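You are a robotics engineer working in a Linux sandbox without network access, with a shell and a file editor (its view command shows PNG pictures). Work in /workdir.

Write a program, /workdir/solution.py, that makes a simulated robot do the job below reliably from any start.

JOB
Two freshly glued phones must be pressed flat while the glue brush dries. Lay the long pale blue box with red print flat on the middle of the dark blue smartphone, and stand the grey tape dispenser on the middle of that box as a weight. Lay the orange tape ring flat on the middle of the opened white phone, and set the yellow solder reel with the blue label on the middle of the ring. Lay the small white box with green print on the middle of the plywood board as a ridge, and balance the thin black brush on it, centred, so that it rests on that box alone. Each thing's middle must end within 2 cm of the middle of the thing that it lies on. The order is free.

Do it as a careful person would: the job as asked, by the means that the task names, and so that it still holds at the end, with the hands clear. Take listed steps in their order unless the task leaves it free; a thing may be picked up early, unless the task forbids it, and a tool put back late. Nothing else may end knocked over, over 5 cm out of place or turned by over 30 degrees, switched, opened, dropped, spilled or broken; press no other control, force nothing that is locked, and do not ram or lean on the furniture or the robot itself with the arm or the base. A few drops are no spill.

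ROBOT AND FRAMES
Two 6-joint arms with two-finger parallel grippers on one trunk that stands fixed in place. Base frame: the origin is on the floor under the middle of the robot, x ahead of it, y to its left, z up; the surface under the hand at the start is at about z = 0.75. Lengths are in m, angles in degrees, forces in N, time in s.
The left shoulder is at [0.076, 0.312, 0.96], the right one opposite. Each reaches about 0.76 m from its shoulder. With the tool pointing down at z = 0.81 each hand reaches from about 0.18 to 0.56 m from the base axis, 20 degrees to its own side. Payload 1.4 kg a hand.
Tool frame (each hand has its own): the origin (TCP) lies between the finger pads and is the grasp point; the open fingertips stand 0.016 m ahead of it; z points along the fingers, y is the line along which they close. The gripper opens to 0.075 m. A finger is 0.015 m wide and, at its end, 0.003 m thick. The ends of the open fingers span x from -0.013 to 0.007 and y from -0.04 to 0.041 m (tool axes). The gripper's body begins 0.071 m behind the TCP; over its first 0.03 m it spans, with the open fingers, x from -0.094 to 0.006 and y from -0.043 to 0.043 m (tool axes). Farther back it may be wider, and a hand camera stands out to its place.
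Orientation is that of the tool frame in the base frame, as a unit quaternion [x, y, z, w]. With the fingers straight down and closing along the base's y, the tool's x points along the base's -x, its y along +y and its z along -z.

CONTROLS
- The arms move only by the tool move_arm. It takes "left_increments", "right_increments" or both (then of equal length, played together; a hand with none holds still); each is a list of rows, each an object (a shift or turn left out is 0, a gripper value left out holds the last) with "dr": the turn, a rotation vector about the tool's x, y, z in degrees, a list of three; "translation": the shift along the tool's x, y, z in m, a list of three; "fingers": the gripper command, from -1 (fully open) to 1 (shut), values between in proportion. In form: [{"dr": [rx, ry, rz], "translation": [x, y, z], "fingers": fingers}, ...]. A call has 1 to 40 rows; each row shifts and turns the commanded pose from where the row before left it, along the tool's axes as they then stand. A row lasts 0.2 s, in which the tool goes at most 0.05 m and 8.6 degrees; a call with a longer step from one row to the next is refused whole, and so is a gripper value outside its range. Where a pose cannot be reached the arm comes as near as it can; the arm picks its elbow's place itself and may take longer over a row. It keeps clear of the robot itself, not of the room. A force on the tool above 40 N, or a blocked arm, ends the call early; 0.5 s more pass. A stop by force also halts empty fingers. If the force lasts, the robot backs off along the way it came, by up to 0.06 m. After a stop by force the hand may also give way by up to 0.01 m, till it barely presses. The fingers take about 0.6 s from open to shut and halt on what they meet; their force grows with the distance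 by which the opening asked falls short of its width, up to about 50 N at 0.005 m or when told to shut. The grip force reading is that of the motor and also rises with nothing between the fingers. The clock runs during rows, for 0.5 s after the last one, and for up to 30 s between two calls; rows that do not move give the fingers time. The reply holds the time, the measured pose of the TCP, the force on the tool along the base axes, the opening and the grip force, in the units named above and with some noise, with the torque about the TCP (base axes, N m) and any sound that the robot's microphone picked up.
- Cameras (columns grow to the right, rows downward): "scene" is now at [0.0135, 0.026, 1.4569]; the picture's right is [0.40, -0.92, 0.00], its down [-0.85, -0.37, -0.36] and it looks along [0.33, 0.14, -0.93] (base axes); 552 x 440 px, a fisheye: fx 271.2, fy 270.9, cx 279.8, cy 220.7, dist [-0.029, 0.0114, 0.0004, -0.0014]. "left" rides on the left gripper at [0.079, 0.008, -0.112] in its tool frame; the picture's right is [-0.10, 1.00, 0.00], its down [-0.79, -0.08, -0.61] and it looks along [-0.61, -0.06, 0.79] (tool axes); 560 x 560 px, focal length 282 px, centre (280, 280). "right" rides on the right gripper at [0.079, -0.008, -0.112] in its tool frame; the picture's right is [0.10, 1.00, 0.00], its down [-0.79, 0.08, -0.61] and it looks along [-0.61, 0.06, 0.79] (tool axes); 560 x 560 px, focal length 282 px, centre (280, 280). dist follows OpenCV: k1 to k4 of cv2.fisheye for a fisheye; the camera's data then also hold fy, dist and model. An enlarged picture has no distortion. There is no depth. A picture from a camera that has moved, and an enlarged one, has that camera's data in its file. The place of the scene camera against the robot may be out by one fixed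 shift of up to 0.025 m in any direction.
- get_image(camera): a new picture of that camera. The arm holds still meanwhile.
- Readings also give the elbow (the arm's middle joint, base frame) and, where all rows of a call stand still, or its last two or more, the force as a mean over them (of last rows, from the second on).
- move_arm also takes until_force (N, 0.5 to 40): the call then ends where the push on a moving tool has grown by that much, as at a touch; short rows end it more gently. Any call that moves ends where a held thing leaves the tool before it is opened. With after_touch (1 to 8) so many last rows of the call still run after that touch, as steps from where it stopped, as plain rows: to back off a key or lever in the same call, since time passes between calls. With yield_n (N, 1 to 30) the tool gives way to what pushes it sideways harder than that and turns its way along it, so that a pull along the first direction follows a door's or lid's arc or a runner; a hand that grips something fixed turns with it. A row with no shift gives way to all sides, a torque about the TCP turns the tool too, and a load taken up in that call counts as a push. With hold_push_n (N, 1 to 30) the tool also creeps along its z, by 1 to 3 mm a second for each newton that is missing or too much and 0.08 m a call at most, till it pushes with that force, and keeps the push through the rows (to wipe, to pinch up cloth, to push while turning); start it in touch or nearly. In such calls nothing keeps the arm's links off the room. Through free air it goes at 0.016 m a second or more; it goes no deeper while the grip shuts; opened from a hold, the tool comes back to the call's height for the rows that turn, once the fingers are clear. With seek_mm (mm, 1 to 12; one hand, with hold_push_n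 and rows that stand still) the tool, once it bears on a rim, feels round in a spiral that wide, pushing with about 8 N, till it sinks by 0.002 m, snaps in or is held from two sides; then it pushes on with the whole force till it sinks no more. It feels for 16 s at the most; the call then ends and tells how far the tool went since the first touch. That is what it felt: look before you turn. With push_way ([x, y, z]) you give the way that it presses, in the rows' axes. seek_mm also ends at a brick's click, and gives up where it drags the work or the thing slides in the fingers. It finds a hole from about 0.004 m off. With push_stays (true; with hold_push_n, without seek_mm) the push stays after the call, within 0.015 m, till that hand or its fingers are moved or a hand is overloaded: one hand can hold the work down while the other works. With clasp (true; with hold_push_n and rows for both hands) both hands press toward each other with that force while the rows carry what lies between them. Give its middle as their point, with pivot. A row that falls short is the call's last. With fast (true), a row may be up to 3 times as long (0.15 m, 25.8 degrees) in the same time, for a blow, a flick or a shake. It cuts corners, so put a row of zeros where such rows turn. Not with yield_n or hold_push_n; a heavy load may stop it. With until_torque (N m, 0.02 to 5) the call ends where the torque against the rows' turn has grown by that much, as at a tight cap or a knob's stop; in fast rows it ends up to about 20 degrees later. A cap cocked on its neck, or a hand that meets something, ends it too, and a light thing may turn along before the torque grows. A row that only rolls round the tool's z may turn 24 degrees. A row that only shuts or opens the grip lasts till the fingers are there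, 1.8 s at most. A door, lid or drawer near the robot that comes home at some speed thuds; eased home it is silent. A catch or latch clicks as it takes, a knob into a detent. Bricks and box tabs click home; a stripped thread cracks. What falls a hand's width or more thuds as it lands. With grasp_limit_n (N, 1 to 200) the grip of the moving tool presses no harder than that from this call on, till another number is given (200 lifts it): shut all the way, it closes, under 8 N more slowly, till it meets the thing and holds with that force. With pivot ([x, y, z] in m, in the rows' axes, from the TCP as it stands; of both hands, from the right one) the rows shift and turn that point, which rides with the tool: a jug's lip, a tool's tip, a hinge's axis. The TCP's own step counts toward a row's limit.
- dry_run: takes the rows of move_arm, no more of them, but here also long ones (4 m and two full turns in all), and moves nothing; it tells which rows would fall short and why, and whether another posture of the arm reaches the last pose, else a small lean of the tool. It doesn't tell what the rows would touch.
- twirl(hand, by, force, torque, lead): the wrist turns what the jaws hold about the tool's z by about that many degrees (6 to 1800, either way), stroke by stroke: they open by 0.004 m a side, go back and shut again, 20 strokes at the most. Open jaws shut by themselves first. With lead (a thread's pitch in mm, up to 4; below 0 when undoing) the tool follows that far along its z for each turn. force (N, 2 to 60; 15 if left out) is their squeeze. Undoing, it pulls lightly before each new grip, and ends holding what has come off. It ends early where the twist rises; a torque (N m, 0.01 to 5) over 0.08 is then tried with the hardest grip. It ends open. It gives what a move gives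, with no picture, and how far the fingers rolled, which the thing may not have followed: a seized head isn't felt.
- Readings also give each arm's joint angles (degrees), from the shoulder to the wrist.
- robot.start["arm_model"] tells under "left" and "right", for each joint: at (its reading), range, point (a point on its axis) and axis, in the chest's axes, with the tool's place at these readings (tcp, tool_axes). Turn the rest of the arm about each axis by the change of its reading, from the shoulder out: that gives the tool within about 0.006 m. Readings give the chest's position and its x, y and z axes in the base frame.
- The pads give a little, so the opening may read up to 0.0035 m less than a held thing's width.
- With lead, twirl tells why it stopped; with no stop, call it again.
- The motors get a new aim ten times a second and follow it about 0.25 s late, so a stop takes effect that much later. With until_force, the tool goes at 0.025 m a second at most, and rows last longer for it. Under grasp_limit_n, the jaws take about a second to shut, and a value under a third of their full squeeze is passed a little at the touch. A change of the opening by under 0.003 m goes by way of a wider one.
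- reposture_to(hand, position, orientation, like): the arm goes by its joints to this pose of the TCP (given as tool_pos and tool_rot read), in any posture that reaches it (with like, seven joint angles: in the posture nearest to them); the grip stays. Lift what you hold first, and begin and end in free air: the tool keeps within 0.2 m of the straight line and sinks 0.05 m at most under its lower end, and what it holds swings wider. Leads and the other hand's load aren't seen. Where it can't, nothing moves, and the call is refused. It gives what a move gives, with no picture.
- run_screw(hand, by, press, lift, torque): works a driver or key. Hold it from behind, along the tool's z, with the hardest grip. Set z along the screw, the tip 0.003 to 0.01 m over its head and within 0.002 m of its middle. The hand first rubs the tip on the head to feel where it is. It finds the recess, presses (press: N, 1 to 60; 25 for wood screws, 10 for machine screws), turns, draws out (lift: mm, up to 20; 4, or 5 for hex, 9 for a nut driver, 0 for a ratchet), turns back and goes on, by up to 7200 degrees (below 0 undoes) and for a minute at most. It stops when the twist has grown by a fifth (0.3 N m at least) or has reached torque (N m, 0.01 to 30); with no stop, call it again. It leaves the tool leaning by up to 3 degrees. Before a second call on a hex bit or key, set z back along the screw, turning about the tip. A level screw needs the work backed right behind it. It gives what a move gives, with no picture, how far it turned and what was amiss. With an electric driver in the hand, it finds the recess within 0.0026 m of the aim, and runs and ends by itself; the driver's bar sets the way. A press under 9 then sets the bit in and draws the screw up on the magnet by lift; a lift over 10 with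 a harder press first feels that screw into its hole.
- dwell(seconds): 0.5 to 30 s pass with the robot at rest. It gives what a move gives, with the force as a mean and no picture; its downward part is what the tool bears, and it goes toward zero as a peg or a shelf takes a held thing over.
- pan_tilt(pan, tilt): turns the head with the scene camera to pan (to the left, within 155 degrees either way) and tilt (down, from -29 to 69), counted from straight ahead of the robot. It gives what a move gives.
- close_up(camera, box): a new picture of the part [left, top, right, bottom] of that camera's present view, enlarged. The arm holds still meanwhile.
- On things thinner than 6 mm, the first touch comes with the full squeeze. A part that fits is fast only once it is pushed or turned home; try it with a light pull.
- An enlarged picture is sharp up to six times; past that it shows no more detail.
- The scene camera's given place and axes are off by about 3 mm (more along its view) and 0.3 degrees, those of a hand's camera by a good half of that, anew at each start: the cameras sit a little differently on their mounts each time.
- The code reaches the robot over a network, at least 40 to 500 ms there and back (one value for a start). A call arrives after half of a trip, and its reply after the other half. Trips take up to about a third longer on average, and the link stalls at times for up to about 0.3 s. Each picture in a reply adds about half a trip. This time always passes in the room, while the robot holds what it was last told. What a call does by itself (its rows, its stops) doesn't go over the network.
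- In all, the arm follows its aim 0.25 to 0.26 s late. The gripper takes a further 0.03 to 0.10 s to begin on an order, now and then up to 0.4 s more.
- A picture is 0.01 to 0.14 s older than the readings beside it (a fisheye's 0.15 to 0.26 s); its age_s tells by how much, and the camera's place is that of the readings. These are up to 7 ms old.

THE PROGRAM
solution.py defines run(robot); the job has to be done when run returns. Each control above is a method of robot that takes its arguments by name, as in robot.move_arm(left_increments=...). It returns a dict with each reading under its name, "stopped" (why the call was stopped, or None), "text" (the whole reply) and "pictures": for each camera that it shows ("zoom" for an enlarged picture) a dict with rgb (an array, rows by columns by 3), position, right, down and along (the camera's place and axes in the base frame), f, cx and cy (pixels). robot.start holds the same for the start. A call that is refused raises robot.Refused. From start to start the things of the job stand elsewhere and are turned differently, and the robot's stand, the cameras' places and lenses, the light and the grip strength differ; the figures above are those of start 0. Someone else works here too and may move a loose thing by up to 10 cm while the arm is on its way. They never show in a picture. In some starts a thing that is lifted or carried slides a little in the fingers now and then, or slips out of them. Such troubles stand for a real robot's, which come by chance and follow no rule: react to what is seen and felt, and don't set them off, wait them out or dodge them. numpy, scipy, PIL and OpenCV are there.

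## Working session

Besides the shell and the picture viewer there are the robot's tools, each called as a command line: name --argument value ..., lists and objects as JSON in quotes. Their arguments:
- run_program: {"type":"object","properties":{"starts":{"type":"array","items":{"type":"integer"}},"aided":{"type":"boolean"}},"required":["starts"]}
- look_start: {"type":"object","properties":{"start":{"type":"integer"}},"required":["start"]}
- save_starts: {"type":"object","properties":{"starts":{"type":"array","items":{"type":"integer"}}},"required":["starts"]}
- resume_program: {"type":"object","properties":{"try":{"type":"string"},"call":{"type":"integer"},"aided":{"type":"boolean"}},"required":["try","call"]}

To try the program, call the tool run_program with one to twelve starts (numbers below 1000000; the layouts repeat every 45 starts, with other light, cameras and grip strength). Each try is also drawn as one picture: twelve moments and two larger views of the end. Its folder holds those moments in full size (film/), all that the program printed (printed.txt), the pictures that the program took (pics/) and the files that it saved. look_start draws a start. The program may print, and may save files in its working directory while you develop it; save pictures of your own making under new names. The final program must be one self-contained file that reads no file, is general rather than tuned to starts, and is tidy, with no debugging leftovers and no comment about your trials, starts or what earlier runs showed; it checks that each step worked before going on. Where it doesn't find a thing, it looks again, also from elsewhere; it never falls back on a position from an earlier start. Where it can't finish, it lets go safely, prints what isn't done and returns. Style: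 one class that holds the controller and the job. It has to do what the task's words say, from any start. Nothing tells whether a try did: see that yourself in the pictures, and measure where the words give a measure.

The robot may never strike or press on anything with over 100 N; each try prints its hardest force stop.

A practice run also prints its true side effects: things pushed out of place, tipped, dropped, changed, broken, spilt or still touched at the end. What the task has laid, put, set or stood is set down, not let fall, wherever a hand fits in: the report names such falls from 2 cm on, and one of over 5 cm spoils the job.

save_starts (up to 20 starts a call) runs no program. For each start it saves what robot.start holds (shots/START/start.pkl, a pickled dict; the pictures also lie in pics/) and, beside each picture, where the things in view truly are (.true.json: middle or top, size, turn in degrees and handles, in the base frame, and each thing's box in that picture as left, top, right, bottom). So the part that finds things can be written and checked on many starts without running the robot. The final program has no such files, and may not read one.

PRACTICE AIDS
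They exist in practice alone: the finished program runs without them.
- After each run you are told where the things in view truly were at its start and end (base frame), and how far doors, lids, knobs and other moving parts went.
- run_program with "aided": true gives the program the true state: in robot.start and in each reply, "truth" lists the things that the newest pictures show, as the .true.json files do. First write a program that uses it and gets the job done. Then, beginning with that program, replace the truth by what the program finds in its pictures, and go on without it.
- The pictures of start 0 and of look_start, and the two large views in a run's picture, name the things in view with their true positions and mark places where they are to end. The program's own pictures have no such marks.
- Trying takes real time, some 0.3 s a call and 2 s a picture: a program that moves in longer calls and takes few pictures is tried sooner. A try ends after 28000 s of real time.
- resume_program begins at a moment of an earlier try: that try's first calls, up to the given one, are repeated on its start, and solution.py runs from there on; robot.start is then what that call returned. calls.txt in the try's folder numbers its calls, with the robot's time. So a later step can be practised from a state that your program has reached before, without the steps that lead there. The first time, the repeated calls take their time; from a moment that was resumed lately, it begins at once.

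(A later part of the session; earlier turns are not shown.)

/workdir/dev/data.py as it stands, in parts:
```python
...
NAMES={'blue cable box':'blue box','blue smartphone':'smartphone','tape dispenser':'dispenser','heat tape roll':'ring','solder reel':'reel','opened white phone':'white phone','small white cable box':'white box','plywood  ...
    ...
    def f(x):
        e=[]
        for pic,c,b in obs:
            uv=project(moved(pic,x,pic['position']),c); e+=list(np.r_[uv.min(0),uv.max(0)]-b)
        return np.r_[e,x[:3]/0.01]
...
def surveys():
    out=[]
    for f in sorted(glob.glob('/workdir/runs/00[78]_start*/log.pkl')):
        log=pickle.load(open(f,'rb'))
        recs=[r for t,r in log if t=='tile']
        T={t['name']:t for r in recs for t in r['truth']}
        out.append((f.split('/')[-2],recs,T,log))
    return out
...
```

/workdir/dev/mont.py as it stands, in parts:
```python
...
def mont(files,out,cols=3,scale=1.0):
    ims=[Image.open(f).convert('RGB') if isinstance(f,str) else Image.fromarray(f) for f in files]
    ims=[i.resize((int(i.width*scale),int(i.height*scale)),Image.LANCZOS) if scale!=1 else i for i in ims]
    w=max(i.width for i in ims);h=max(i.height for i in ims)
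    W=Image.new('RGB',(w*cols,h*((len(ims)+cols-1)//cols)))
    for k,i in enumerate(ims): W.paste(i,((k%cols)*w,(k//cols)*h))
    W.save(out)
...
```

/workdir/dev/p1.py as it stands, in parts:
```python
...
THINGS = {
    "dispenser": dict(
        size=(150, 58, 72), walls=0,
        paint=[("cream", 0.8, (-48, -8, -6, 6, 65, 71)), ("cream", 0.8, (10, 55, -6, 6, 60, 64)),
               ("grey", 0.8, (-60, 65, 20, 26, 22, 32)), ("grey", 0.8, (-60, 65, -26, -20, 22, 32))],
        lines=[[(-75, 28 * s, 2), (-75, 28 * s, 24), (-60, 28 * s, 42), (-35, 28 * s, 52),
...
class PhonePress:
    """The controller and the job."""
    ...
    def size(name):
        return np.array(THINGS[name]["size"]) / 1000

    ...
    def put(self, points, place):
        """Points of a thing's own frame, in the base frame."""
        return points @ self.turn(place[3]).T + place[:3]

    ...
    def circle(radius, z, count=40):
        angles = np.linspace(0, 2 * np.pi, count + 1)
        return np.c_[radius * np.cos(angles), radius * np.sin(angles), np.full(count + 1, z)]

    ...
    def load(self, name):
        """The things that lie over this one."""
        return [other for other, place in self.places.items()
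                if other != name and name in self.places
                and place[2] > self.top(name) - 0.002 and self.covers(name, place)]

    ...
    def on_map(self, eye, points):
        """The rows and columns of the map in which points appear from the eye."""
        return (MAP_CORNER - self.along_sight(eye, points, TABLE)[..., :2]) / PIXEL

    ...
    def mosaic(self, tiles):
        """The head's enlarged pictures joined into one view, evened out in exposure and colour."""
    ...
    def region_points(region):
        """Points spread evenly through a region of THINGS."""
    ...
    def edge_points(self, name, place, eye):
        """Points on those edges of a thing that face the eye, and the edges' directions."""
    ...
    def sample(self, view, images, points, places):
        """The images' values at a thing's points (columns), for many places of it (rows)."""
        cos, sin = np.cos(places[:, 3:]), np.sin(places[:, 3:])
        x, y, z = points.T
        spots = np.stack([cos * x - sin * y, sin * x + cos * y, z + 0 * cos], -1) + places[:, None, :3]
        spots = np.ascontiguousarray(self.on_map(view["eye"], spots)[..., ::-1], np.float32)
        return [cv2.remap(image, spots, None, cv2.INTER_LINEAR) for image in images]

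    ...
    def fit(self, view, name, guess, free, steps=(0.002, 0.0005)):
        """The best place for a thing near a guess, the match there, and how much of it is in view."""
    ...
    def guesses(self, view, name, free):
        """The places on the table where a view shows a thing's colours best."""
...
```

```bash
cd /workdir && cat dev/reg.py dev/mont.py dev/meas.py dev/col.py dev/tab2.py; python3 dev/tab2.py | head -50
```

```text
import sys; sys.path.insert(0,'/workdir/dev')
from base import *
import pickle,time
np.set_printoptions(precision=3,suppress=True,linewidth=170)
X0,X1,Y0,Y1=0.12,0.92,-0.6,0.62
def axes(p): return np.array([p['right'],p['down'],p['along']])
def Kmat(p): return np.array([[p['f'],0,p['cx']-.5],[0,p['f'],p['cy']-.5],[0,0,1]])
def ortho(p,z,res=0.001,x1=X1,y1=Y1,shape=None):
    shape=shape or (round((Y1-Y0)/res),round((X1-X0)/res))
    G=np.array([[0,-res,x1],[-res,0,y1],[0,0,z]])-np.outer(p['position'],[0,0,1])
    H=Kmat(p)@axes(p)@G
    im=cv2.warpPerspective(p['rgb'],H,shape,flags=cv2.INTER_LINEAR|cv2.WARP_INVERSE_MAP)
    m=cv2.warpPerspective(p.get('mask',np.ones(p['rgb'].shape[:2],np.uint8)),H,shape,flags=cv2.INTER_NEAREST|cv2.WARP_INVERSE_MAP)
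    u,v=np.meshgrid(np.arange(shape[0]),np.arange(shape[1])); m[(H[2,0]*u+H[2,1]*v+H[2,2])<=0]=0
    return im,cv2.erode(m,np.ones((3,3)))>0
def mosaic(tiles,z,res=0.001):
    M=None
    for t in tiles:
        im,m=ortho(t,z,res)
        if M is None: M=im*0; V=m&False
        M[m]=im[m]; V|=m
    return M,V
if __name__=='__main__':
    from mont import mont
    ims=[]
    for s in (0,8,13,4):
        log=pickle.load(open(f'runs/007_start{s}/log.pkl','rb'))
        tiles=[r['pictures']['zoom'] for t,r in log if t=='tile']
        print([round(t['f']) for t in tiles])
        ims.append(mosaic(tiles,0.75)[0])
    mont(ims,'dev/m.png',2,0.8)
import sys
from PIL import Image
def mont(files,out,cols=3,scale=1.0):
    ims=[Image.open(f).convert('RGB') if isinstance(f,str) else Image.fromarray(f) for f in files]
    ims=[i.resize((int(i.width*scale),int(i.height*scale)),Image.LANCZOS) if scale!=1 else i for i in ims]
    w=max(i.width for i in ims);h=max(i.height for i in ims)
    W=Image.new('RGB',(w*cols,h*((len(ims)+cols-1)//cols)))
    for k,i in enumerate(ims): W.paste(i,((k%cols)*w,(k//cols)*h))
    W.save(out)
if __name__=='__main__':
    mont(sys.argv[3:],'/workdir/dev/m.png',int(sys.argv[1]),float(sys.argv[2]))
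from data import *
from reg2 import register,detail,moved
from mont import mont
def plane(pic,O,U,V,a,b,k=4000):
    # picture of plane O+u U+v V, u in +-a (right), v in +-b (up)
    G=np.c_[np.array(U)/k,-np.array(V)/k,np.array(O)-a*np.array(U)+b*np.array(V)-pic['position']]
    im=cv2.warpPerspective(pic['rgb'],Kmat(pic)@axes(pic)@G,(int(2*a*k),int(2*b*k)),flags=cv2.INTER_CUBIC|cv2.WARP_INVERSE_MAP)
    ov=im.copy()
    for u in np.arange(-.2,.2,.01):
        c=(0,255,255) if abs(u)<1e-6 else (255,255,255)
        cv2.line(ov,(int((u+a)*k),0),(int((u+a)*k),9999),c,1); cv2.line(ov,(0,int((b-u)*k)),(9999,int((b-u)*k)),c,1)
    return cv2.addWeighted(im,.7,ov,.3,0)
if __name__=='__main__':
    name,recs,T,log=[s for s in surveys() if s[0]=='007_start4'][0]
    tiles=[r['pictures']['zoom'] for r in recs]; maps={}
    for res in(.001,.002):
        M,V=mosaic(tiles,0.75,res); maps[res]=(detail(M,res),V)
    H=[]
    for t,r in log:
        if 'left_tool_pos' in r: st=r
        if t=='hand':
            h=list(r['pictures'])[0]; p=np.array(st[h+'_tool_pos'])
            H.append((moved(r['pictures'][h],register(r['pictures'][h],maps,p)[0],p),r['pictures'][h],p,Rot.from_quat(st[h+'_tool_rot']).as_matrix()))
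    def C(n,z): 
        c=np.array(T[n]['centre']); c=c+[0.002,-0.008,0]+0.016*(c-[0.04,0,0])*[1,1,0]; c[2]=z; return c
    ims=[]
    X,Y,Z=np.eye(3)
    ims.append(plane(H[3][0],C('blue cable box',.774),Y,-X,.08,.045))
    ims.append(plane(H[8][0],C('small white cable box',.78),Y,-X,.08,.045))
    ims.append(plane(H[7][0],C('black board brush',.756),X,Y,.08,.045))
    ims.append(plane(H[2][0],C('tape dispenser',.785)+[0,.029,0],X,Z,.08,.045))
    ims.append(plane(H[2][0],C('tape dispenser',.785)+[0,.009,0],X,Z,.08,.045))
    ims.append(plane(H[0][0],C('tape dispenser',.75),X,Y,.08,.045))
    ims.append(plane(H[10][0],C('opened white phone',.756),Y,-X,.08,.045))
    ims.append(plane(H[11][0],C('solder reel',.776),X,Y,.08,.045))
    ims.append(plane(H[5][0],C('heat tape roll',.762),X,Y,.08,.045))
    ims.append(plane(H[4][0],C('blue smartphone',.759),Y,-X,.08,.045))
    _,pic,p,R=H[4]
    ims.append(plane(pic,p-.0375*R[:,1]-.03*R[:,2]-.02*R[:,0],R[:,2],R[:,0],.08,.045))
    ims.append(plane(pic,p+.0375*R[:,1]-.03*R[:,2]-.02*R[:,0],R[:,2],R[:,0],.08,.045))
    mont(ims,'dev/m.png',3)
from data import *
from mont import mont
def nmosaic(tiles):
    M=None
    for t in [tiles[i] for i in (1,4,0,2,3,5)]:
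        im,m=ortho(t,0.75); im=im.astype(np.float32)
        if M is None: M=im*0; V=m&False
        else: im*=M[m&V].mean(0)/im[m&V].mean(0)
        M[m&~V]=im[m&~V]; V|=m
    ref=M[100:600,150:1070].reshape(-1,3)
    mean=ref.mean(0)
    return M*np.array([140,97,85],np.float32)/mean,mean
def samp(M,eye,P):
    P=np.asarray(P,float); q=eye+(P-eye)*((eye[2]-.75)/(eye[2]-P[:,2]))[:,None]
    return M[((X1-q[:,0])*1000).round().astype(int),((Y1-q[:,1])*1000).round().astype(int)]
if __name__=='__main__':
    rows={}; ims=[]
    for name,recs,T,log in surveys():
        tiles=[r['pictures']['zoom'] for r in recs]; M,mean=nmosaic(tiles); eye=tiles[0]['position']
        R,G,B=M.transpose(2,0,1)
        m=((G-B)/(G+B+10)).astype(np.float32); c=T['heat tape roll']['centre']; w=np.zeros_like(m); i,j=int((X1-c[0]-.012)*1000),int((Y1-c[1])*1000); w[i-60:i+60,j-60:j+60]=1; m*=w
        k=np.zeros((61,61),np.float32); cv2.circle(k,(30,30),22,1,8)
        _,_,_,(j,i)=cv2.minMaxLoc(cv2.filter2D(m,-1,k))
        q=np.array([X1-i/1000,Y1-j/1000,.75]); p=eye+(q-eye)*(1-.012/(eye[2]-.75))
        off=(p-T['heat tape roll']['centre'])*[1,1,0]
        def at(n,pts,dz):
            t=T[n]; c=np.array(t['centre'])+off; c[2]=t['foot_top_z'][1]+dz
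            return np.median(samp(M,eye,c+np.c_[pts,np.zeros(len(pts))]),0)
        g=lambda a,b:np.mgrid[-a:a:9j,-b:b:9j].reshape(2,-1).T
        ring=lambda r:np.c_[np.cos(np.arange(30)),np.sin(np.arange(30))]*r
        for k,v in dict(mean=mean,bbox=at('blue cable box',g(.015,.04),0),wbox=at('small white cable box',g(.012,.04),0),phone=at('blue smartphone',g(.025,.06),0),ring=at('heat tape roll',ring(.022),0),board=at('plywood work board',ring(.04),0),
            ).items(): rows.setdefault(k,[]).append(v)
        t=T['tape dispenser']; c=np.array(t['centre'])+off; q=eye+(c-eye)*((eye[2]-.75)/(eye[2]-c[2])); i,j=int((X1-q[0])*1000),int((Y1-q[1])*1000)
        ims.append(np.clip(M[i-110:i+110,j-70:j+70],0,255).astype(np.uint8))
        for n in ('black board brush','opened white phone'):
            t=T[n]; c=np.array(t['centre'])+off; q=eye+(c-eye)*((eye[2]-.75)/(eye[2]-c[2])); i,j=int((X1-q[0])*1000),int((Y1-q[1])*1000)
            im=np.clip(M[i-110:i+110,j-70:j+70] if 'brush' in n else np.rot90(M[i-70:i+70,j-110:j+110]),0,255).astype(np.uint8); ims.append(im)
    for k,v in rows.items():
        v=np.array(v); print(k,v.mean(0).round(),v.min(0).round(),v.max(0).round(),'ratios',(v/v.sum(1)[:,None]).min(0),(v/v.sum(1)[:,None]).max(0))
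    mont(ims[0::3][:12]+ims[1::3][:12]+ims[2::3][:12],'dev/m.png',12,1.15)
import json,pickle,glob,os
import numpy as np
S=sorted(int(os.path.basename(p)) for p in glob.glob('shots/*'))
N=['blue cable box','blue smartphone','tape dispenser','heat tape roll','solder reel','opened white phone','small white cable box','plywood work board','black board brush']
print(N)
for s in S:
    d=pickle.load(open(f'shots/{s}/start.pkl','rb'))
    T={}
    for c in ['scene','left','right']:
        for t in json.load(open(f'shots/{s}/pics/000_{c}.true.json'))['things']:
            T[t['name']]=t
    print('%2d'%s,' | '.join(('%3d %4d %4d'%(T[n]['centre'][0]*1000,T[n]['centre'][1]*1000,T[n]['yaw'])+('*' if T[n]['tilt'] not in (0,90) else '')) if n in T else '     -       ' for n in N), d['head pan, tilt'][0])
['blue cable box', 'blue smartphone', 'tape dispenser', 'heat tape roll', 'solder reel', 'opened white phone', 'small white cable box', 'plywood work board', 'black board brush']
 0 483  219   90 | 560  117  180 | 426  404 -180 | 765   92  174 |      -        | 580 -100   90 | 497 -130   90 | 393    1   93 | 437 -365  180 23.6
 1 436  276   90 | 560  117  180 | 399  404 -180 | 649  -92  -88 | 630 -231   90 | 580 -100   90 | 440  -97   90 | 358   34   -4 | 478 -290  180 34.4
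 2 341  103   90 | 560   67  180 | 400  314 -180 | 663  -25  145 | 630 -281   90 | 580 -150   90 | 339 -362   90 | 323 -117 -102 | 437 -293  180 17.7
 3 414  269   90 | 560  168 -180 | 453  371 -180 | 649   35  -77 | 630 -181   90 | 580  -50   90 | 367 -154   90 | 371  -11   -5 | 400 -265 -180 3.6
 4 420  248   90 | 510  168 -180 | 374  380 -180 | 615  140 -126 | 580 -181   90 | 530  -50   90 | 453 -186   90 | 311   53  -12 | 376 -298 -180 -17.2
 5 365  283   90 | 560  117  180 | 418  408 -180 | 658  115  114 | 630 -231   90 | 580 -100   90 | 337 -241   90 | 399   14 -115 | 424 -351  180 11.1
 6 403  230   90 | 510   67  180 | 405  348 -180 | 730   34    0 | 580 -281   90 | 530 -150   90 | 275 -233   90 | 385  -89   84 | 442 -368  180 -13.8
 7 344  158   90 | 560  117  180 | 472  245 -180 | 673   97   94 | 630 -231   90 | 580 -100   90 | 480 -179   90 | 327  -70  -88 | 521 -319  180 26.1
 8 445  163   90 | 610   67  180 | 568  360 -180* | 715   72  156 | 680 -281   90 | 630 -150   90 | 457 -269   90 | 408  -64  -83 | 542 -400  180 12.7
 9 389  235   90 | 560  117  180 | 539  253 -180 | 667   83  123 | 630 -231   90 | 580 -100   90 | 355 -128   90 | 450    0   90 | 368 -237  180 0.6
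10 337  275   90 | 560  117  180 | 471  311 -180 | 652   82   15 | 630 -231   90 | 580 -100   90 | 328 -250   90 | 427   20   98 | 496 -205  180 -3.3
11 425  273   90 | 510  167  180 | 405  452 -180 | 616   83  -38 | 580 -181   90 | 530  -50   90 | 372 -142   90 | 315   94  172 | 389 -255  180 -0.1
12 411  391   90 | 560  167  180 | 571  361  180* | 658   96 -147 | 630 -181   90 | 580  -50   90 | 412 -159   90 | 450   50   90 | 412 -289  180 21.5
13 276  129   90 | 510   67  180 | 416  292  180* | 610  -23  -47 | 580 -281   90 | 530 -150   90 | 447 -275   90 | 316  -68  -28 | 482 -387  180 6.6
14 432  174   90 | 510  117  180 | 354  321 -180 | 617   59  -14 | 580 -231   90 | 530 -100   90 | 402 -109   90 | 284  -88   95 | 475 -317  180 7.9
15 345  257   90 | 510  167  180 | 465  298 -180 | 607  146  -75 | 580 -181   90 | 530  -50   90 | 298 -120   90 | 400   50   90 | 295 -208  180 -24.5
16 266  284   90 | 510  168 -180 | 473  444  180* | 731  112   76 | 580 -181   90 | 530  -50   90 | 272 -172   90 | 300   54  130 | 327 -288 -180 -4.2
17 318  295   90 | 560  167  180 | 457  436 -180 | 669  155  126 | 630 -181   90 | 580  -50   90 | 367 -246   90 | 388  -11  166 | 507 -252  180 11.9
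18 480  162   90 | 560   67  180 | 459  304 -180 | 644   13   70 |      -        | 580 -150   90 | 461 -246   90 | 450  -50   90 | 328 -408 -180 20.4
19 409  143   90 | 510  117  180 | 369  378 -180 | 616  126   73 | 580 -231   90 | 530 -100   90 | 398 -121   90 | 287   -9  -86 | 285 -268  180 13.4
20 286  214   90 | 510   67  180 | 457  285 -180 | 621   69   33 | 580 -281   90 | 530 -150   90 | 298 -202   90 | 400  -50   90 | 408 -341  180 -7.0
21 456  278   90 | 560  117  180 | 452  392 -180 | 674  116  -94 | 630 -231   90 | 580 -100   90 | 408 -195   90 | 383  -63    1 | 476 -349  180 13.9
22 301  273   90 | 560  168 -180 | 432  460 -180 | 668   93  -95 | 630 -181   90 | 580  -50   90 | 486 -185   90 | 349   52 -128 | 426 -289 -180 7.4
23 349  158   90 | 510   67  180 | 509  218 -180 | 599   23  156 | 580 -281   90 | 530 -150   90 | 281 -281   90 | 400  -50   90 | 378 -409  180 -35.4
24 429  218   90 | 610  117  180 | 459  340 -180 | 702   80 -152 | 680 -231   90 | 630 -100   90 | 399 -282   90 | 398  -28   84 | 503 -304  180 -11.7
25 480  204   90 | 610   67  180 | 505  325 -180 | 705   73  -12 | 680 -281   90 | 630 -150   90 | 382 -269   90 | 500  -50   90 | 460 -343  180 -1.4
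26 471  265   90 | 560  168 -180 | 481  370 -180 | 647  146  173 | 630 -181   90 | 580  -50   90 | 465 -121   90 | 363   67 -153 | 532 -274 -180 23.7
27 355  225   90 | 510  117  180 | 500  272 -180 | 598  136  175 | 580 -231   90 | 530 -100   90 | 460 -261   90 | 400    0   90 | 338 -338  180 3.0
28 329  148   90 | 510   67  180 | 478  352 -180* | 604  -19 -107 | 580 -281   90 | 530 -150   90 | 355 -289   90 | 321  -80 -142 | 435 -376  180 -2.4
29 325  221   90 | 560  117  180 | 447  410 -180 | 653   74   95 | 630 -231   90 | 580 -100   90 | 353 -119   90 | 450    0   90 | 356 -318  180 1.6
30 369  361   90 | 560  167  180 | 447  451  180 | 676  182 -175 | 630 -181   90 | 580  -50   90 | 341  -88   90 | 450   50   90 | 487 -221  180 25.9
31 345  256   90 | 510  167  180 | 513  299 -180 | 606   74 -116 | 580 -181   90 | 530  -50   90 | 313 -176   90 | 400   50   90 | 367 -254  180 -3.0
32 298  188   90 | 510   68 -180 | 448  290 -180 | 703   58  107 | 580 -281   90 | 530 -150   90 | 408 -218   90 | 317  -38  -10 | 313 -365 -180 -32.2
33 418  255   90 | 560  168 -180 | 457  464 -180 | 656  140   80 | 630 -181   90 | 580  -50   90 | 479 -119   90 | 323   38  -91 | 495 -248 -180 -11.4
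34 327  257   90 | 510   68 -180 | 451  281 -180 | 703   13  -84 | 580 -281   90 | 530 -150   90 | 336 -248   90 | 356    5  -72 | 450 -407 -180 23.3
35 330  261   90 | 510  167  180 | 483  368  180 | 735  113  -21 | 580 -181   90 | 530  -50   90 | 348 -185   90 | 312    8  -18 | 365 -315  180 26.2
36 436  234   90 | 560   67  180 | 562  229 -180 | 663   34 -163 | 630 -281   90 | 580 -150   90 | 394 -297   90 | 332  -11   86 | 489 -402  180 -9.8
37 372  250   90 | 560  117  180 | 406  363 -180 | 666   80 -106 | 630 -231   90 | 580 -100   90 | 313 -214   90 | 450    0   90 | 338 -296  180 25.2
38 450  262   90 | 610   67  180 | 562  296 -179* | 700   84  170 | 680 -281   90 | 630 -150   90 | 461 -295   90 | 500  -50   90 | 429 -412  180 8.3
39 402  286   90 | 610  117  180 | 582  332  180* | 716   49   82 | 680 -231   90 | 630 -100   90 | 560 -227   90 | 430   31  -91 | 478 -304  180 -14.9
40 401   76   90 | 610   67  180 | 531  296  180* | 700 -101  176 | 680 -281   90 | 630 -150   90 | 488 -248   90 | 500  -50   90 | 474 -349  180 22.8
41 380  227   90 | 610  168 -180 | 557  327 -180 | 697  -22   -7 | 680 -181   90 | 630  -50   90 | 487 -199   90 | 500   50   90 | 456 -277 -180 13.2
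42 275  235   90 | 510  167  180 | 453  385 -180 | 615  144   69 | 580 -181   90 | 530  -50   90 | 429 -174   90 | 400   50   90 | 479 -300  180 15.8
43 328  158   90 | 510   67  180 | 381  313 -180 | 613   -7 -160 | 580 -281   90 | 530 -150   90 | 391 -268   90 | 364  -70   86 | 345 -360  180 -8.6
44 355  220   90 | 510  117  180 | 408  376  180 | 730   52   93 | 580 -231   90 | 530 -100   90 | 289 -236   90 | 352   -9 -102 | 335 -336  180 18.6
45 483  219   90 | 560  117  180 | 426  404 -180 | 765   92  174 | 630 -231   90 | 580 -100   90 | 497 -130   90 | 393    1   93 | 437 -365  180 -6.5
46 436  276   90 | 560  117  180 | 399  404 -180 | 649  -92  -88 | 630 -231   90 | 580 -100   90 | 440  -97   90 | 358   34   -4 | 478 -290  180 14.3
47 341  103   90 | 560   68 -180 | 400  314 -180 | 663  -25  145 | 630 -281   90 | 580 -150   90 | 339 -362   90 | 323 -117 -102 | 437 -293 -180 2.0
48 414  269   90 | 560  167  180 | 453  371 -180 | 649   35  -77 | 630 -181   90 | 580  -50   90 | 367 -154   90 | 371  -11   -6 | 400 -265  180 12.4
```

View /workdir/start0/pics/000_scene.png

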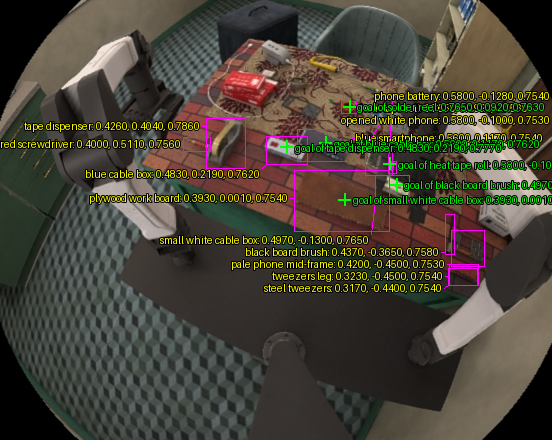

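```bash
cd /workdir && cat > dev/t3.py <<'EOF'
from data import *
from p1 import *
from mont import mont
P=PhonePress(); P.places={}
ORDER=(1,4,0,2,3,5)
ims=[]
S=surveys()
for i in (0,9):
    nm,recs,T,log=S[i]
    tiles=[dict(recs[i]['pictures']['zoom']) for i in ORDER]
    v=P.mosaic(tiles); ims.append(v['rgb'].clip(0,255).astype(np.uint8)[30:730]); print(nm)
mont(ims,'dev/m.png',1,1.0)
EOF
python3 dev/t3.py
```

```text
007_start0
008_start120
```

View /workdir/dev/m.png

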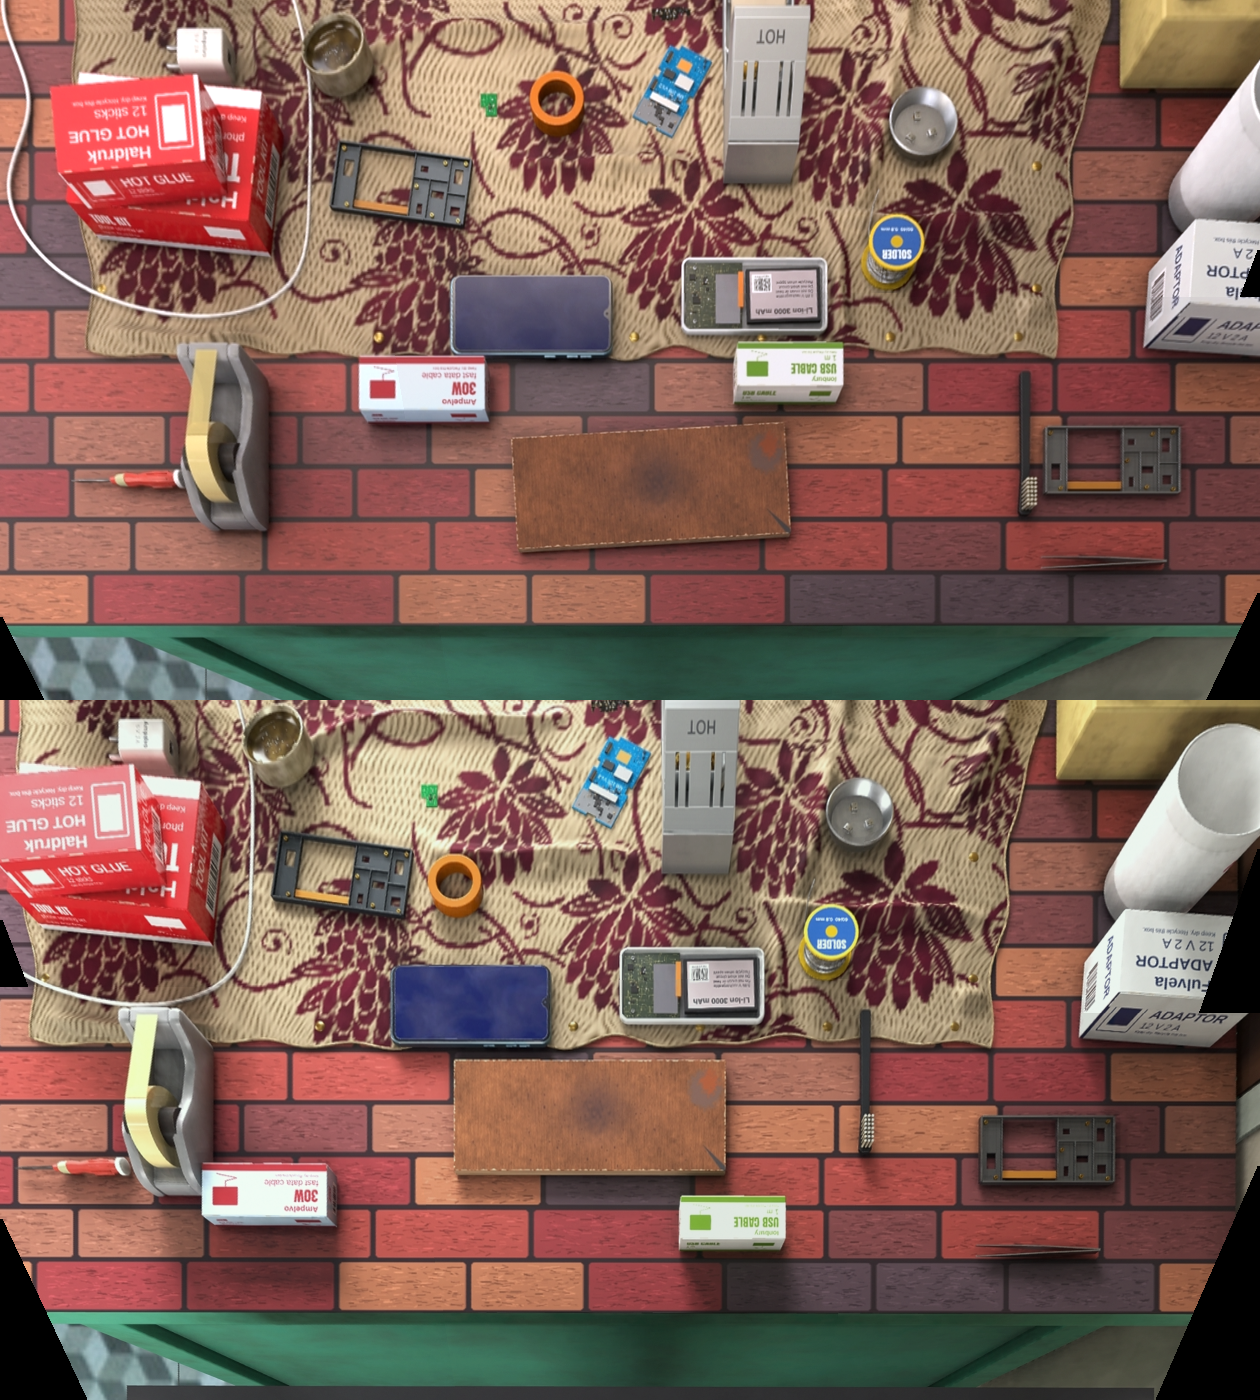

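```bash
cd /workdir && cat > dev/cache.py <<'EOF'
# builds calibrated views + truth offset for offline work
from data import *
from p1 import *
P=PhonePress(); P.places={}
ORDER=(1,4,0,2,3,5)
INV={v:k for k,v in NAMES.items()}
out=[]
for nm,recs,T,log in surveys():
    t0=time.time()
    def view(dz):
        tiles=[dict(recs[i]['pictures']['zoom']) for i in ORDER]
        for t in tiles: t['position']=t['position']+[0,0,dz]
        return P.mosaic(tiles)
    v=view(0); free=v['shown'].astype(np.float32)
    names=['board','smartphone','blue box','white box']
    pl={n:max((P.fit(v,n,g,free) for g in P.guesses(v,n,free)),key=lambda f:f[1]+f[4])[0] for n in names}
    sc=[];fs=[]
    dzs=np.arange(-0.04,0.031,0.005)
    for dz in dzs:
        w=view(dz); k=(w['eye'][2]-.75)/(v['eye'][2]-.75); f={}
        for n in names:
            g=pl[n].copy(); g[:2]=v['eye'][:2]+(g[:2]-v['eye'][:2])*k
            f[n]=P.fit(w,n,g,w['shown'].astype(np.float32),steps=(0.0007,0.0003))
        sc.append([f[n][4] for n in names]); fs.append(f)
    sc=np.array(sc); b=np.argmax(sc@[2,1,.7,.7])
    d=np.array([fs[b][n][0][:2]-T[INV[n]]['centre'][:2] for n in names])*1000
    print(nm,'best',dzs[sc.argmax(0)]*1000,round(dzs[b]*1000),sc[b],d.ravel().round(),round(time.time()-t0))
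    out.append((nm,dzs[b],d[[0,2,3]].mean(0)/1000))
pickle.dump(out,open('dev/cal.pkl','wb'))
EOF
python3 dev/cache.py
```

```text
007_start0 best [-15.  20.  -0.  25.] -15 [0.44  0.463 0.519 0.514] [ -3. -11.  -4. -12.   0. -12.  -0. -10.] 10
007_start13 best [-20.  -0. -20. -10.] -20 [0.514 0.532 0.626 0.492] [-10. -13. -13. -13.  -9. -13. -11. -12.] 10
007_start4 best [ -5.   5. -15. -10.] -5 [0.484 0.517 0.562 0.522] [ -2.  -9.   1.  -7.  -1.  -4.   1. -10.] 10
007_start8 best [-15.  15.  -5. -10.] -15 [0.435 0.487 0.456 0.421] [-13.  -7. -14.  -8.  -9.  -8. -11.  -6.] 9
008_start101 best [ -0.  25. -15.  -0.] 0 [0.493 0.502 0.567 0.557] [11.  1.  9.  1. 12.  5. 11. -1.] 9
008_start102 best [-10.  15. -10. -10.] -10 [0.462 0.477 0.542 0.476] [ 18. -12.  14. -12.  16. -11.  19. -12.] 9
008_start106 best [-15. -10. -15.  -5.] -15 [0.489 0.489 0.532 0.536] [ 4. -7.  1. -8.  5. -8.  5. -5.] 9
008_start111 best [-10.  -5.  -5.   5.] -10 [0.507 0.486 0.52  0.43 ] [-11.  -5. -14.  -6. -11.  -7. -10.  -4.] 8
008_start118 best [-15. -10.  -5.  -0.] -5 [0.439 0.487 0.6   0.536] [-4. 15. -4. 18. -3. 19. -4. 16.] 9
008_start120 best [ -5.  10.  -5. -10.] -5 [0.438 0.506 0.594 0.58 ] [18. -1. 14. -1. 18.  0. 16.  0.] 9
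008_start126 best [-15.  20. -10. -10.] -15 [0.513 0.5   0.554 0.47 ] [  4.  -9.  -1.  -8.   3. -10.   7.  -8.] 9
008_start129 best [-25.  25. -15.  30.] -10 [0.424 0.47  0.534 0.444] [-4.  1. -5.  5. -5.  4. -3.  1.] 11
008_start130 best [-15. -10. -20. -20.] -15 [0.399 0.537 0.611 0.546] [4. 5. 3. 7. 6. 7. 4. 6.] 11
008_start131 best [-10.  -5.  -0. -15.] -10 [0.421 0.489 0.542 0.531] [-1.  4. -2.  6. -1.  5.  1.  4.] 11
008_start92 best [-15.  -5.  -5.  -0.] -15 [0.499 0.498 0.605 0.561] [  8.  -9.   6. -11.   9. -10.   5.  -7.] 11
008_start96 best [-5. 20. -0. -0.] -5 [0.449 0.527 0.529 0.575] [ 14. -12.  10. -10.  12. -10.  13. -11.] 11
```

```bash
cd /workdir && cat > dev/ov.py <<'EOF'
from data import *
from p1 import *
from mont import mont
P=PhonePress(); P.places={}
ORDER=(1,4,0,2,3,5)
INV={v:k for k,v in NAMES.items()}
cal={n:(a,b) for n,a,b in pickle.load(open('dev/cal.pkl','rb'))}
def views():
    for nm,recs,T,log in surveys():
        tiles=[dict(recs[i]['pictures']['zoom']) for i in ORDER]
        for t in tiles: t['position']=t['position']+[*-cal[nm][1],-0.012]
        yield nm,P.mosaic(tiles),T,log
def crop(v,name,pl,k=3,hw=(110,60),draw=True):
    c=P.on_map(v['eye'],pl[:3]+[0,0,P.size(name)[2]/2]); o=c-hw
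    im=cv2.warpAffine(v['rgb'].clip(0,255).astype(np.uint8),np.array([[1/k,0,o[1]],[0,1/k,o[0]]]),(int(2*hw[1]*k),int(2*hw[0]*k)),flags=cv2.INTER_CUBIC|cv2.WARP_INVERSE_MAP)
    if draw:
        for p in (P.on_map(v['eye'],P.put(P.edge_points(name,pl,v['eye'])[0],pl))-o)*k: cv2.circle(im,(int(p[1]),int(p[0])),1,(0,255,0),-1)
        for i,(col,sh,reg) in enumerate(THINGS[name]['paint']):
            for p in (P.on_map(v['eye'],P.put(P.region_points(reg)[::3],pl))-o)*k: cv2.circle(im,(int(p[1]),int(p[0])),1,[(255,0,255),(0,0,255),(0,255,255),(255,0,0)][i%4],-1)
    return im
def tones(v,name,pl):
    out=[]
    for col,sh,reg in THINGS[name]['paint']:
        t=P.sample(v,v['tones'],P.region_points(reg),pl[None])
        out.append(' '.join(f%tuple(np.percentile(x,[20,80])) for x,f in zip(t,('%3d-%3d','%5.2f/%5.2f','%5.2f/%5.2f'))))
    return ' | '.join(out)
if __name__=='__main__':
    name=sys.argv[1]; ims=[]
    for nm,v,T,log in views():
        pl=np.array([*T[INV[name]]['centre'][:2],.75,0])
        print(nm[-3:],tones(v,name,pl))
        ims.append(crop(v,name,pl,float(sys.argv[2]),eval(sys.argv[3])))
    mont(ims,'dev/m.png',int(sys.argv[4]))
EOF
python3 dev/ov.py dispenser 2.4 110,65 4 && python3 -c "
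from PIL import Image
i=Image.open('/workdir/dev/m.png'); i.crop((0,0,i.width,i.height//2)).save('/workdir/dev/m.png')"
```

```text
rt0 188-220  0.04/ 0.05  0.10/ 0.12 | 179-186  0.04/ 0.05  0.11/ 0.11 | 178-198  0.04/ 0.05  0.10/ 0.12 |  76-149  0.02/ 0.04  0.00/ 0.01
t13 199-231  0.03/ 0.04  0.07/ 0.11 | 184-187  0.04/ 0.04  0.11/ 0.11 | 168-200  0.04/ 0.04  0.09/ 0.11 |  71-126  0.01/ 0.05  0.00/ 0.01
rt4 183-219  0.06/ 0.06  0.10/ 0.11 | 200-203  0.05/ 0.06  0.10/ 0.11 | 187-204  0.05/ 0.06  0.10/ 0.11 |  73-117  0.03/ 0.05 -0.00/ 0.01
rt8 208-221 -0.00/ 0.01  0.07/ 0.10 | 204-206  0.01/ 0.02  0.10/ 0.11 | 188-214 -0.00/ 0.02  0.04/ 0.11 |  98-140 -0.00/ 0.01  0.01/ 0.02
101 207-239  0.03/ 0.06  0.10/ 0.11 | 204-209  0.05/ 0.05  0.11/ 0.11 | 203-234  0.04/ 0.06  0.10/ 0.11 |  79-151  0.02/ 0.05 -0.00/ 0.01
102 207-230  0.01/ 0.03  0.04/ 0.11 | 197-201  0.03/ 0.04  0.10/ 0.11 | 195-214  0.01/ 0.04  0.05/ 0.11 |  80-138  0.01/ 0.03  0.01/ 0.02
106 195-204 -0.01/-0.01  0.03/ 0.08 | 187-202 -0.01/-0.00  0.04/ 0.05 | 109-201 -0.01/ 0.03  0.04/ 0.08 |  80- 91  0.04/ 0.06  0.01/ 0.02
111 189-205  0.00/ 0.02  0.06/ 0.11 | 185-189  0.02/ 0.03  0.10/ 0.11 | 180-194  0.01/ 0.03  0.06/ 0.11 | 109-149  0.01/ 0.02 -0.00/ 0.01
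118 175-203  0.01/ 0.06  0.10/ 0.12 | 165-168  0.05/ 0.06  0.09/ 0.11 | 166-181  0.05/ 0.06  0.10/ 0.11 |  70- 81  0.04/ 0.05  0.01/ 0.03
120 212-231 -0.01/ 0.01  0.05/ 0.09 | 224-226 -0.01/-0.00  0.07/ 0.09 | 210-226 -0.01/ 0.01  0.08/ 0.09 |  98-157  0.00/ 0.03  0.00/ 0.01
126 200-214 -0.01/ 0.00  0.02/ 0.11 | 201-203  0.01/ 0.01  0.11/ 0.11 | 129-208 -0.01/ 0.01  0.02/ 0.10 | 103-150  0.01/ 0.02  0.01/ 0.01
129 211-231 -0.03/-0.02  0.03/ 0.09 | 217-218 -0.03/-0.03  0.08/ 0.09 | 208-219 -0.03/-0.01  0.05/ 0.09 |  80-111  0.01/ 0.03  0.01/ 0.02
130 211-247  0.02/ 0.03  0.09/ 0.11 | 196-199  0.03/ 0.03  0.12/ 0.12 | 180-230  0.02/ 0.03  0.08/ 0.12 |  81-127  0.00/ 0.04  0.01/ 0.02
131 187-228 -0.01/ 0.04  0.09/ 0.12 | 177-180  0.04/ 0.04  0.11/ 0.12 | 177-214  0.02/ 0.04  0.09/ 0.12 |  72-147  0.01/ 0.04  0.01/ 0.02
t92 191-231  0.02/ 0.04  0.10/ 0.11 | 189-192  0.03/ 0.04  0.11/ 0.12 | 125-199  0.02/ 0.04  0.06/ 0.12 | 107-146  0.00/ 0.02  0.00/ 0.01
t96 199-211 -0.00/ 0.02  0.06/ 0.09 | 208-210 -0.00/-0.00  0.06/ 0.07 | 159-210 -0.00/ 0.02  0.05/ 0.07 | 111-152  0.02/ 0.03  0.00/ 0.00
```

View /workdir/dev/m.png

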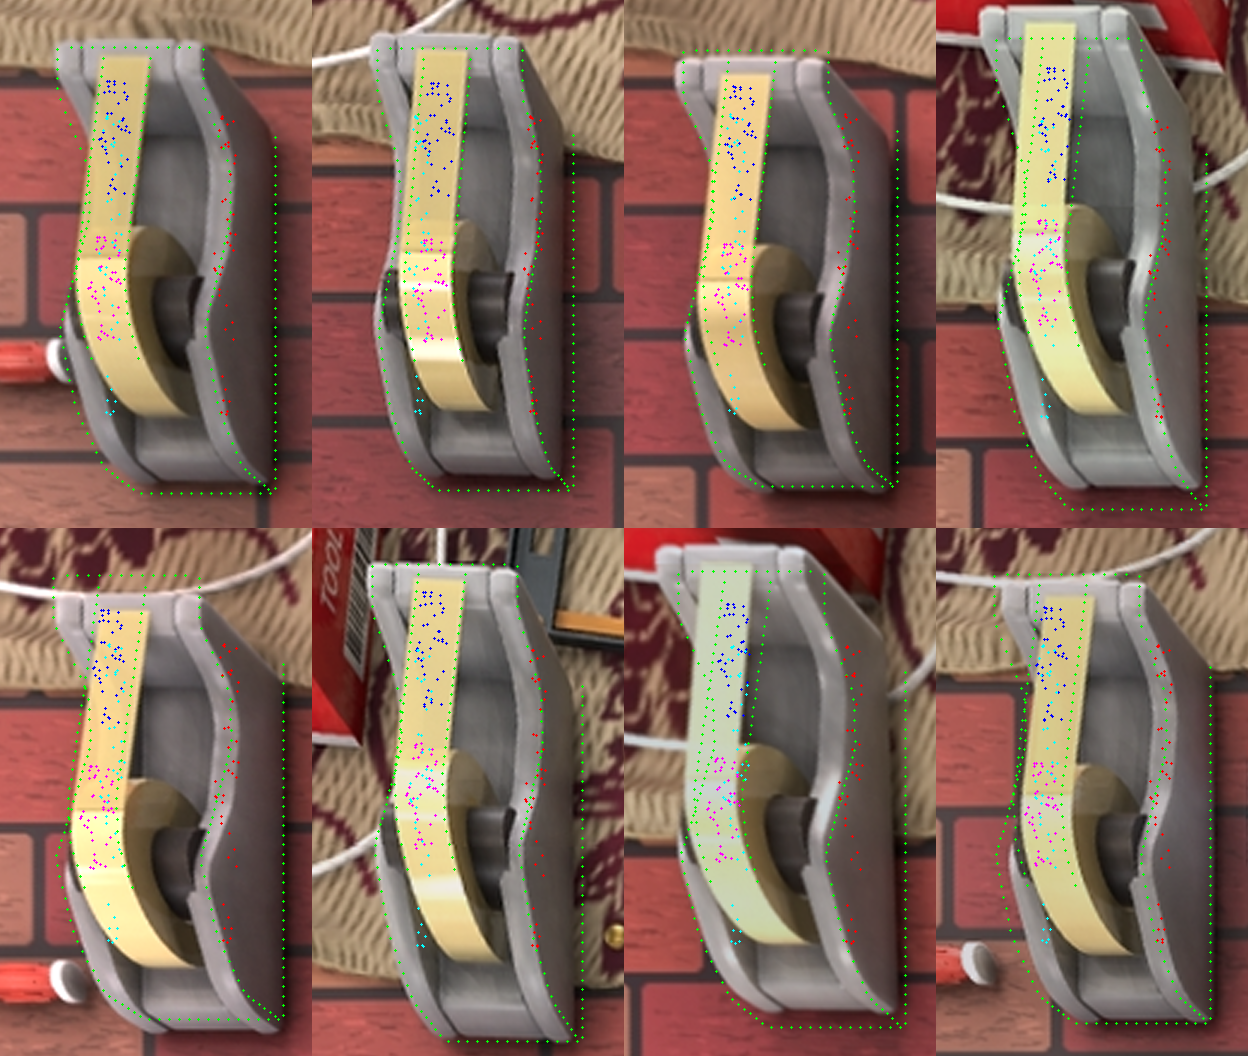

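```bash
cd /workdir && python3 dev/ov.py ring 3.8 42,40 4 && cp dev/m.png dev/m2.png && python3 dev/ov.py brush 3.4 85,22 8
```

```text
rt0 103-150  0.24/ 0.28  0.17/ 0.20 |  43-147  0.25/ 0.36  0.18/ 0.25
t13  70-130  0.28/ 0.32  0.22/ 0.26 |  53-128  0.28/ 0.32  0.21/ 0.26
rt4 134-140  0.26/ 0.30  0.20/ 0.24 |  79-137  0.29/ 0.33  0.22/ 0.24
rt8 119-151  0.17/ 0.21  0.16/ 0.19 |  61-149  0.18/ 0.31  0.17/ 0.25
101 101-167  0.09/ 0.18  0.07/ 0.11 | 158-184  0.16/ 0.19  0.09/ 0.11
102 156-169  0.15/ 0.18  0.12/ 0.16 |  65-165  0.16/ 0.30  0.13/ 0.22
106 104-144  0.11/ 0.21  0.13/ 0.16 |  58-142  0.12/ 0.37  0.14/ 0.27
111 124-160  0.11/ 0.15  0.10/ 0.13 | 150-162  0.12/ 0.15  0.11/ 0.14
118 150-180  0.07/ 0.12  0.07/ 0.09 | 168-183  0.07/ 0.12  0.07/ 0.09
120  89-158  0.09/ 0.19  0.08/ 0.18 | 150-153  0.17/ 0.19  0.17/ 0.19
126 143-155  0.15/ 0.19  0.13/ 0.17 |  60-151  0.17/ 0.32  0.15/ 0.25
129 129-156  0.15/ 0.18  0.14/ 0.17 |  54-152  0.16/ 0.33  0.15/ 0.26
130  79-139  0.25/ 0.28  0.20/ 0.24 |  48-133  0.26/ 0.33  0.19/ 0.27
131 133-165  0.17/ 0.23  0.12/ 0.16 |  55-140  0.19/ 0.34  0.12/ 0.22
t92  75-157  0.20/ 0.28  0.13/ 0.20 |  53-152  0.21/ 0.30  0.14/ 0.23
t96  70-142  0.12/ 0.22  0.06/ 0.17 | 137-140  0.20/ 0.22  0.17/ 0.18
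rt0  50- 52  0.01/ 0.01 -0.01/-0.00 |  51- 52  0.00/ 0.01 -0.01/-0.00 | 108-154  0.03/ 0.04  0.03/ 0.06
t13  39- 58  0.01/ 0.05 -0.01/ 0.02 |  39- 54  0.00/ 0.04 -0.01/ 0.00 |  77-144  0.03/ 0.05  0.03/ 0.07
rt4  52- 57  0.01/ 0.02 -0.02/-0.01 |  52- 55  0.01/ 0.02 -0.02/-0.01 |  48-156  0.04/ 0.06  0.01/ 0.05
rt8  55- 58 -0.01/-0.01 -0.01/-0.00 |  56- 58 -0.01/-0.01 -0.01/-0.00 |  98-162  0.01/ 0.03  0.04/ 0.06
101  54- 55  0.02/ 0.02 -0.01/-0.00 |  54- 56  0.02/ 0.02 -0.01/-0.00 |  50-157  0.03/ 0.13  0.00/ 0.05
102  56- 62 -0.00/ 0.01 -0.01/-0.00 |  57- 62 -0.00/ 0.01 -0.01/-0.00 |  77-147  0.02/ 0.04  0.02/ 0.05
106  48- 49  0.02/ 0.02 -0.01/-0.00 |  51- 53  0.02/ 0.02 -0.01/-0.00 |  68-140  0.02/ 0.06  0.02/ 0.05
111  54- 55  0.01/ 0.03 -0.01/-0.00 |  55- 56  0.01/ 0.02 -0.00/ 0.00 |  86-140  0.03/ 0.13  0.02/ 0.06
118  50- 52  0.02/ 0.09 -0.00/ 0.00 |  50- 52  0.02/ 0.05 -0.00/ 0.03 |  81-131  0.04/ 0.19  0.05/ 0.08
120  53- 55 -0.01/ 0.00 -0.02/-0.01 |  52- 54 -0.01/ 0.00 -0.01/-0.01 |  67-130  0.01/ 0.12  0.02/ 0.05
126  54- 58  0.00/ 0.01 -0.01/-0.00 |  55- 57  0.00/ 0.01 -0.01/-0.00 |  99-163  0.01/ 0.04  0.03/ 0.06
129  51- 54 -0.01/-0.00 -0.01/-0.00 |  51- 52 -0.01/-0.00 -0.01/-0.00 |  67-137  0.01/ 0.04  0.02/ 0.06
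130  50- 58 -0.01/ 0.04 -0.00/ 0.01 |  53- 61 -0.01/ 0.02 -0.01/ 0.00 |  85-155  0.01/ 0.03  0.04/ 0.06
131  56- 57  0.00/ 0.01  0.00/ 0.00 |  55- 57  0.00/ 0.01  0.00/ 0.01 |  72-150  0.01/ 0.04  0.02/ 0.07
t92  52- 58 -0.00/ 0.01 -0.01/-0.00 |  51- 58 -0.00/ 0.01 -0.01/-0.00 |  59-136  0.02/ 0.06  0.03/ 0.07
t96  47- 48  0.01/ 0.02 -0.01/-0.01 |  47- 48  0.01/ 0.01 -0.01/-0.00 |  76-149  0.03/ 0.16  0.04/ 0.07
```

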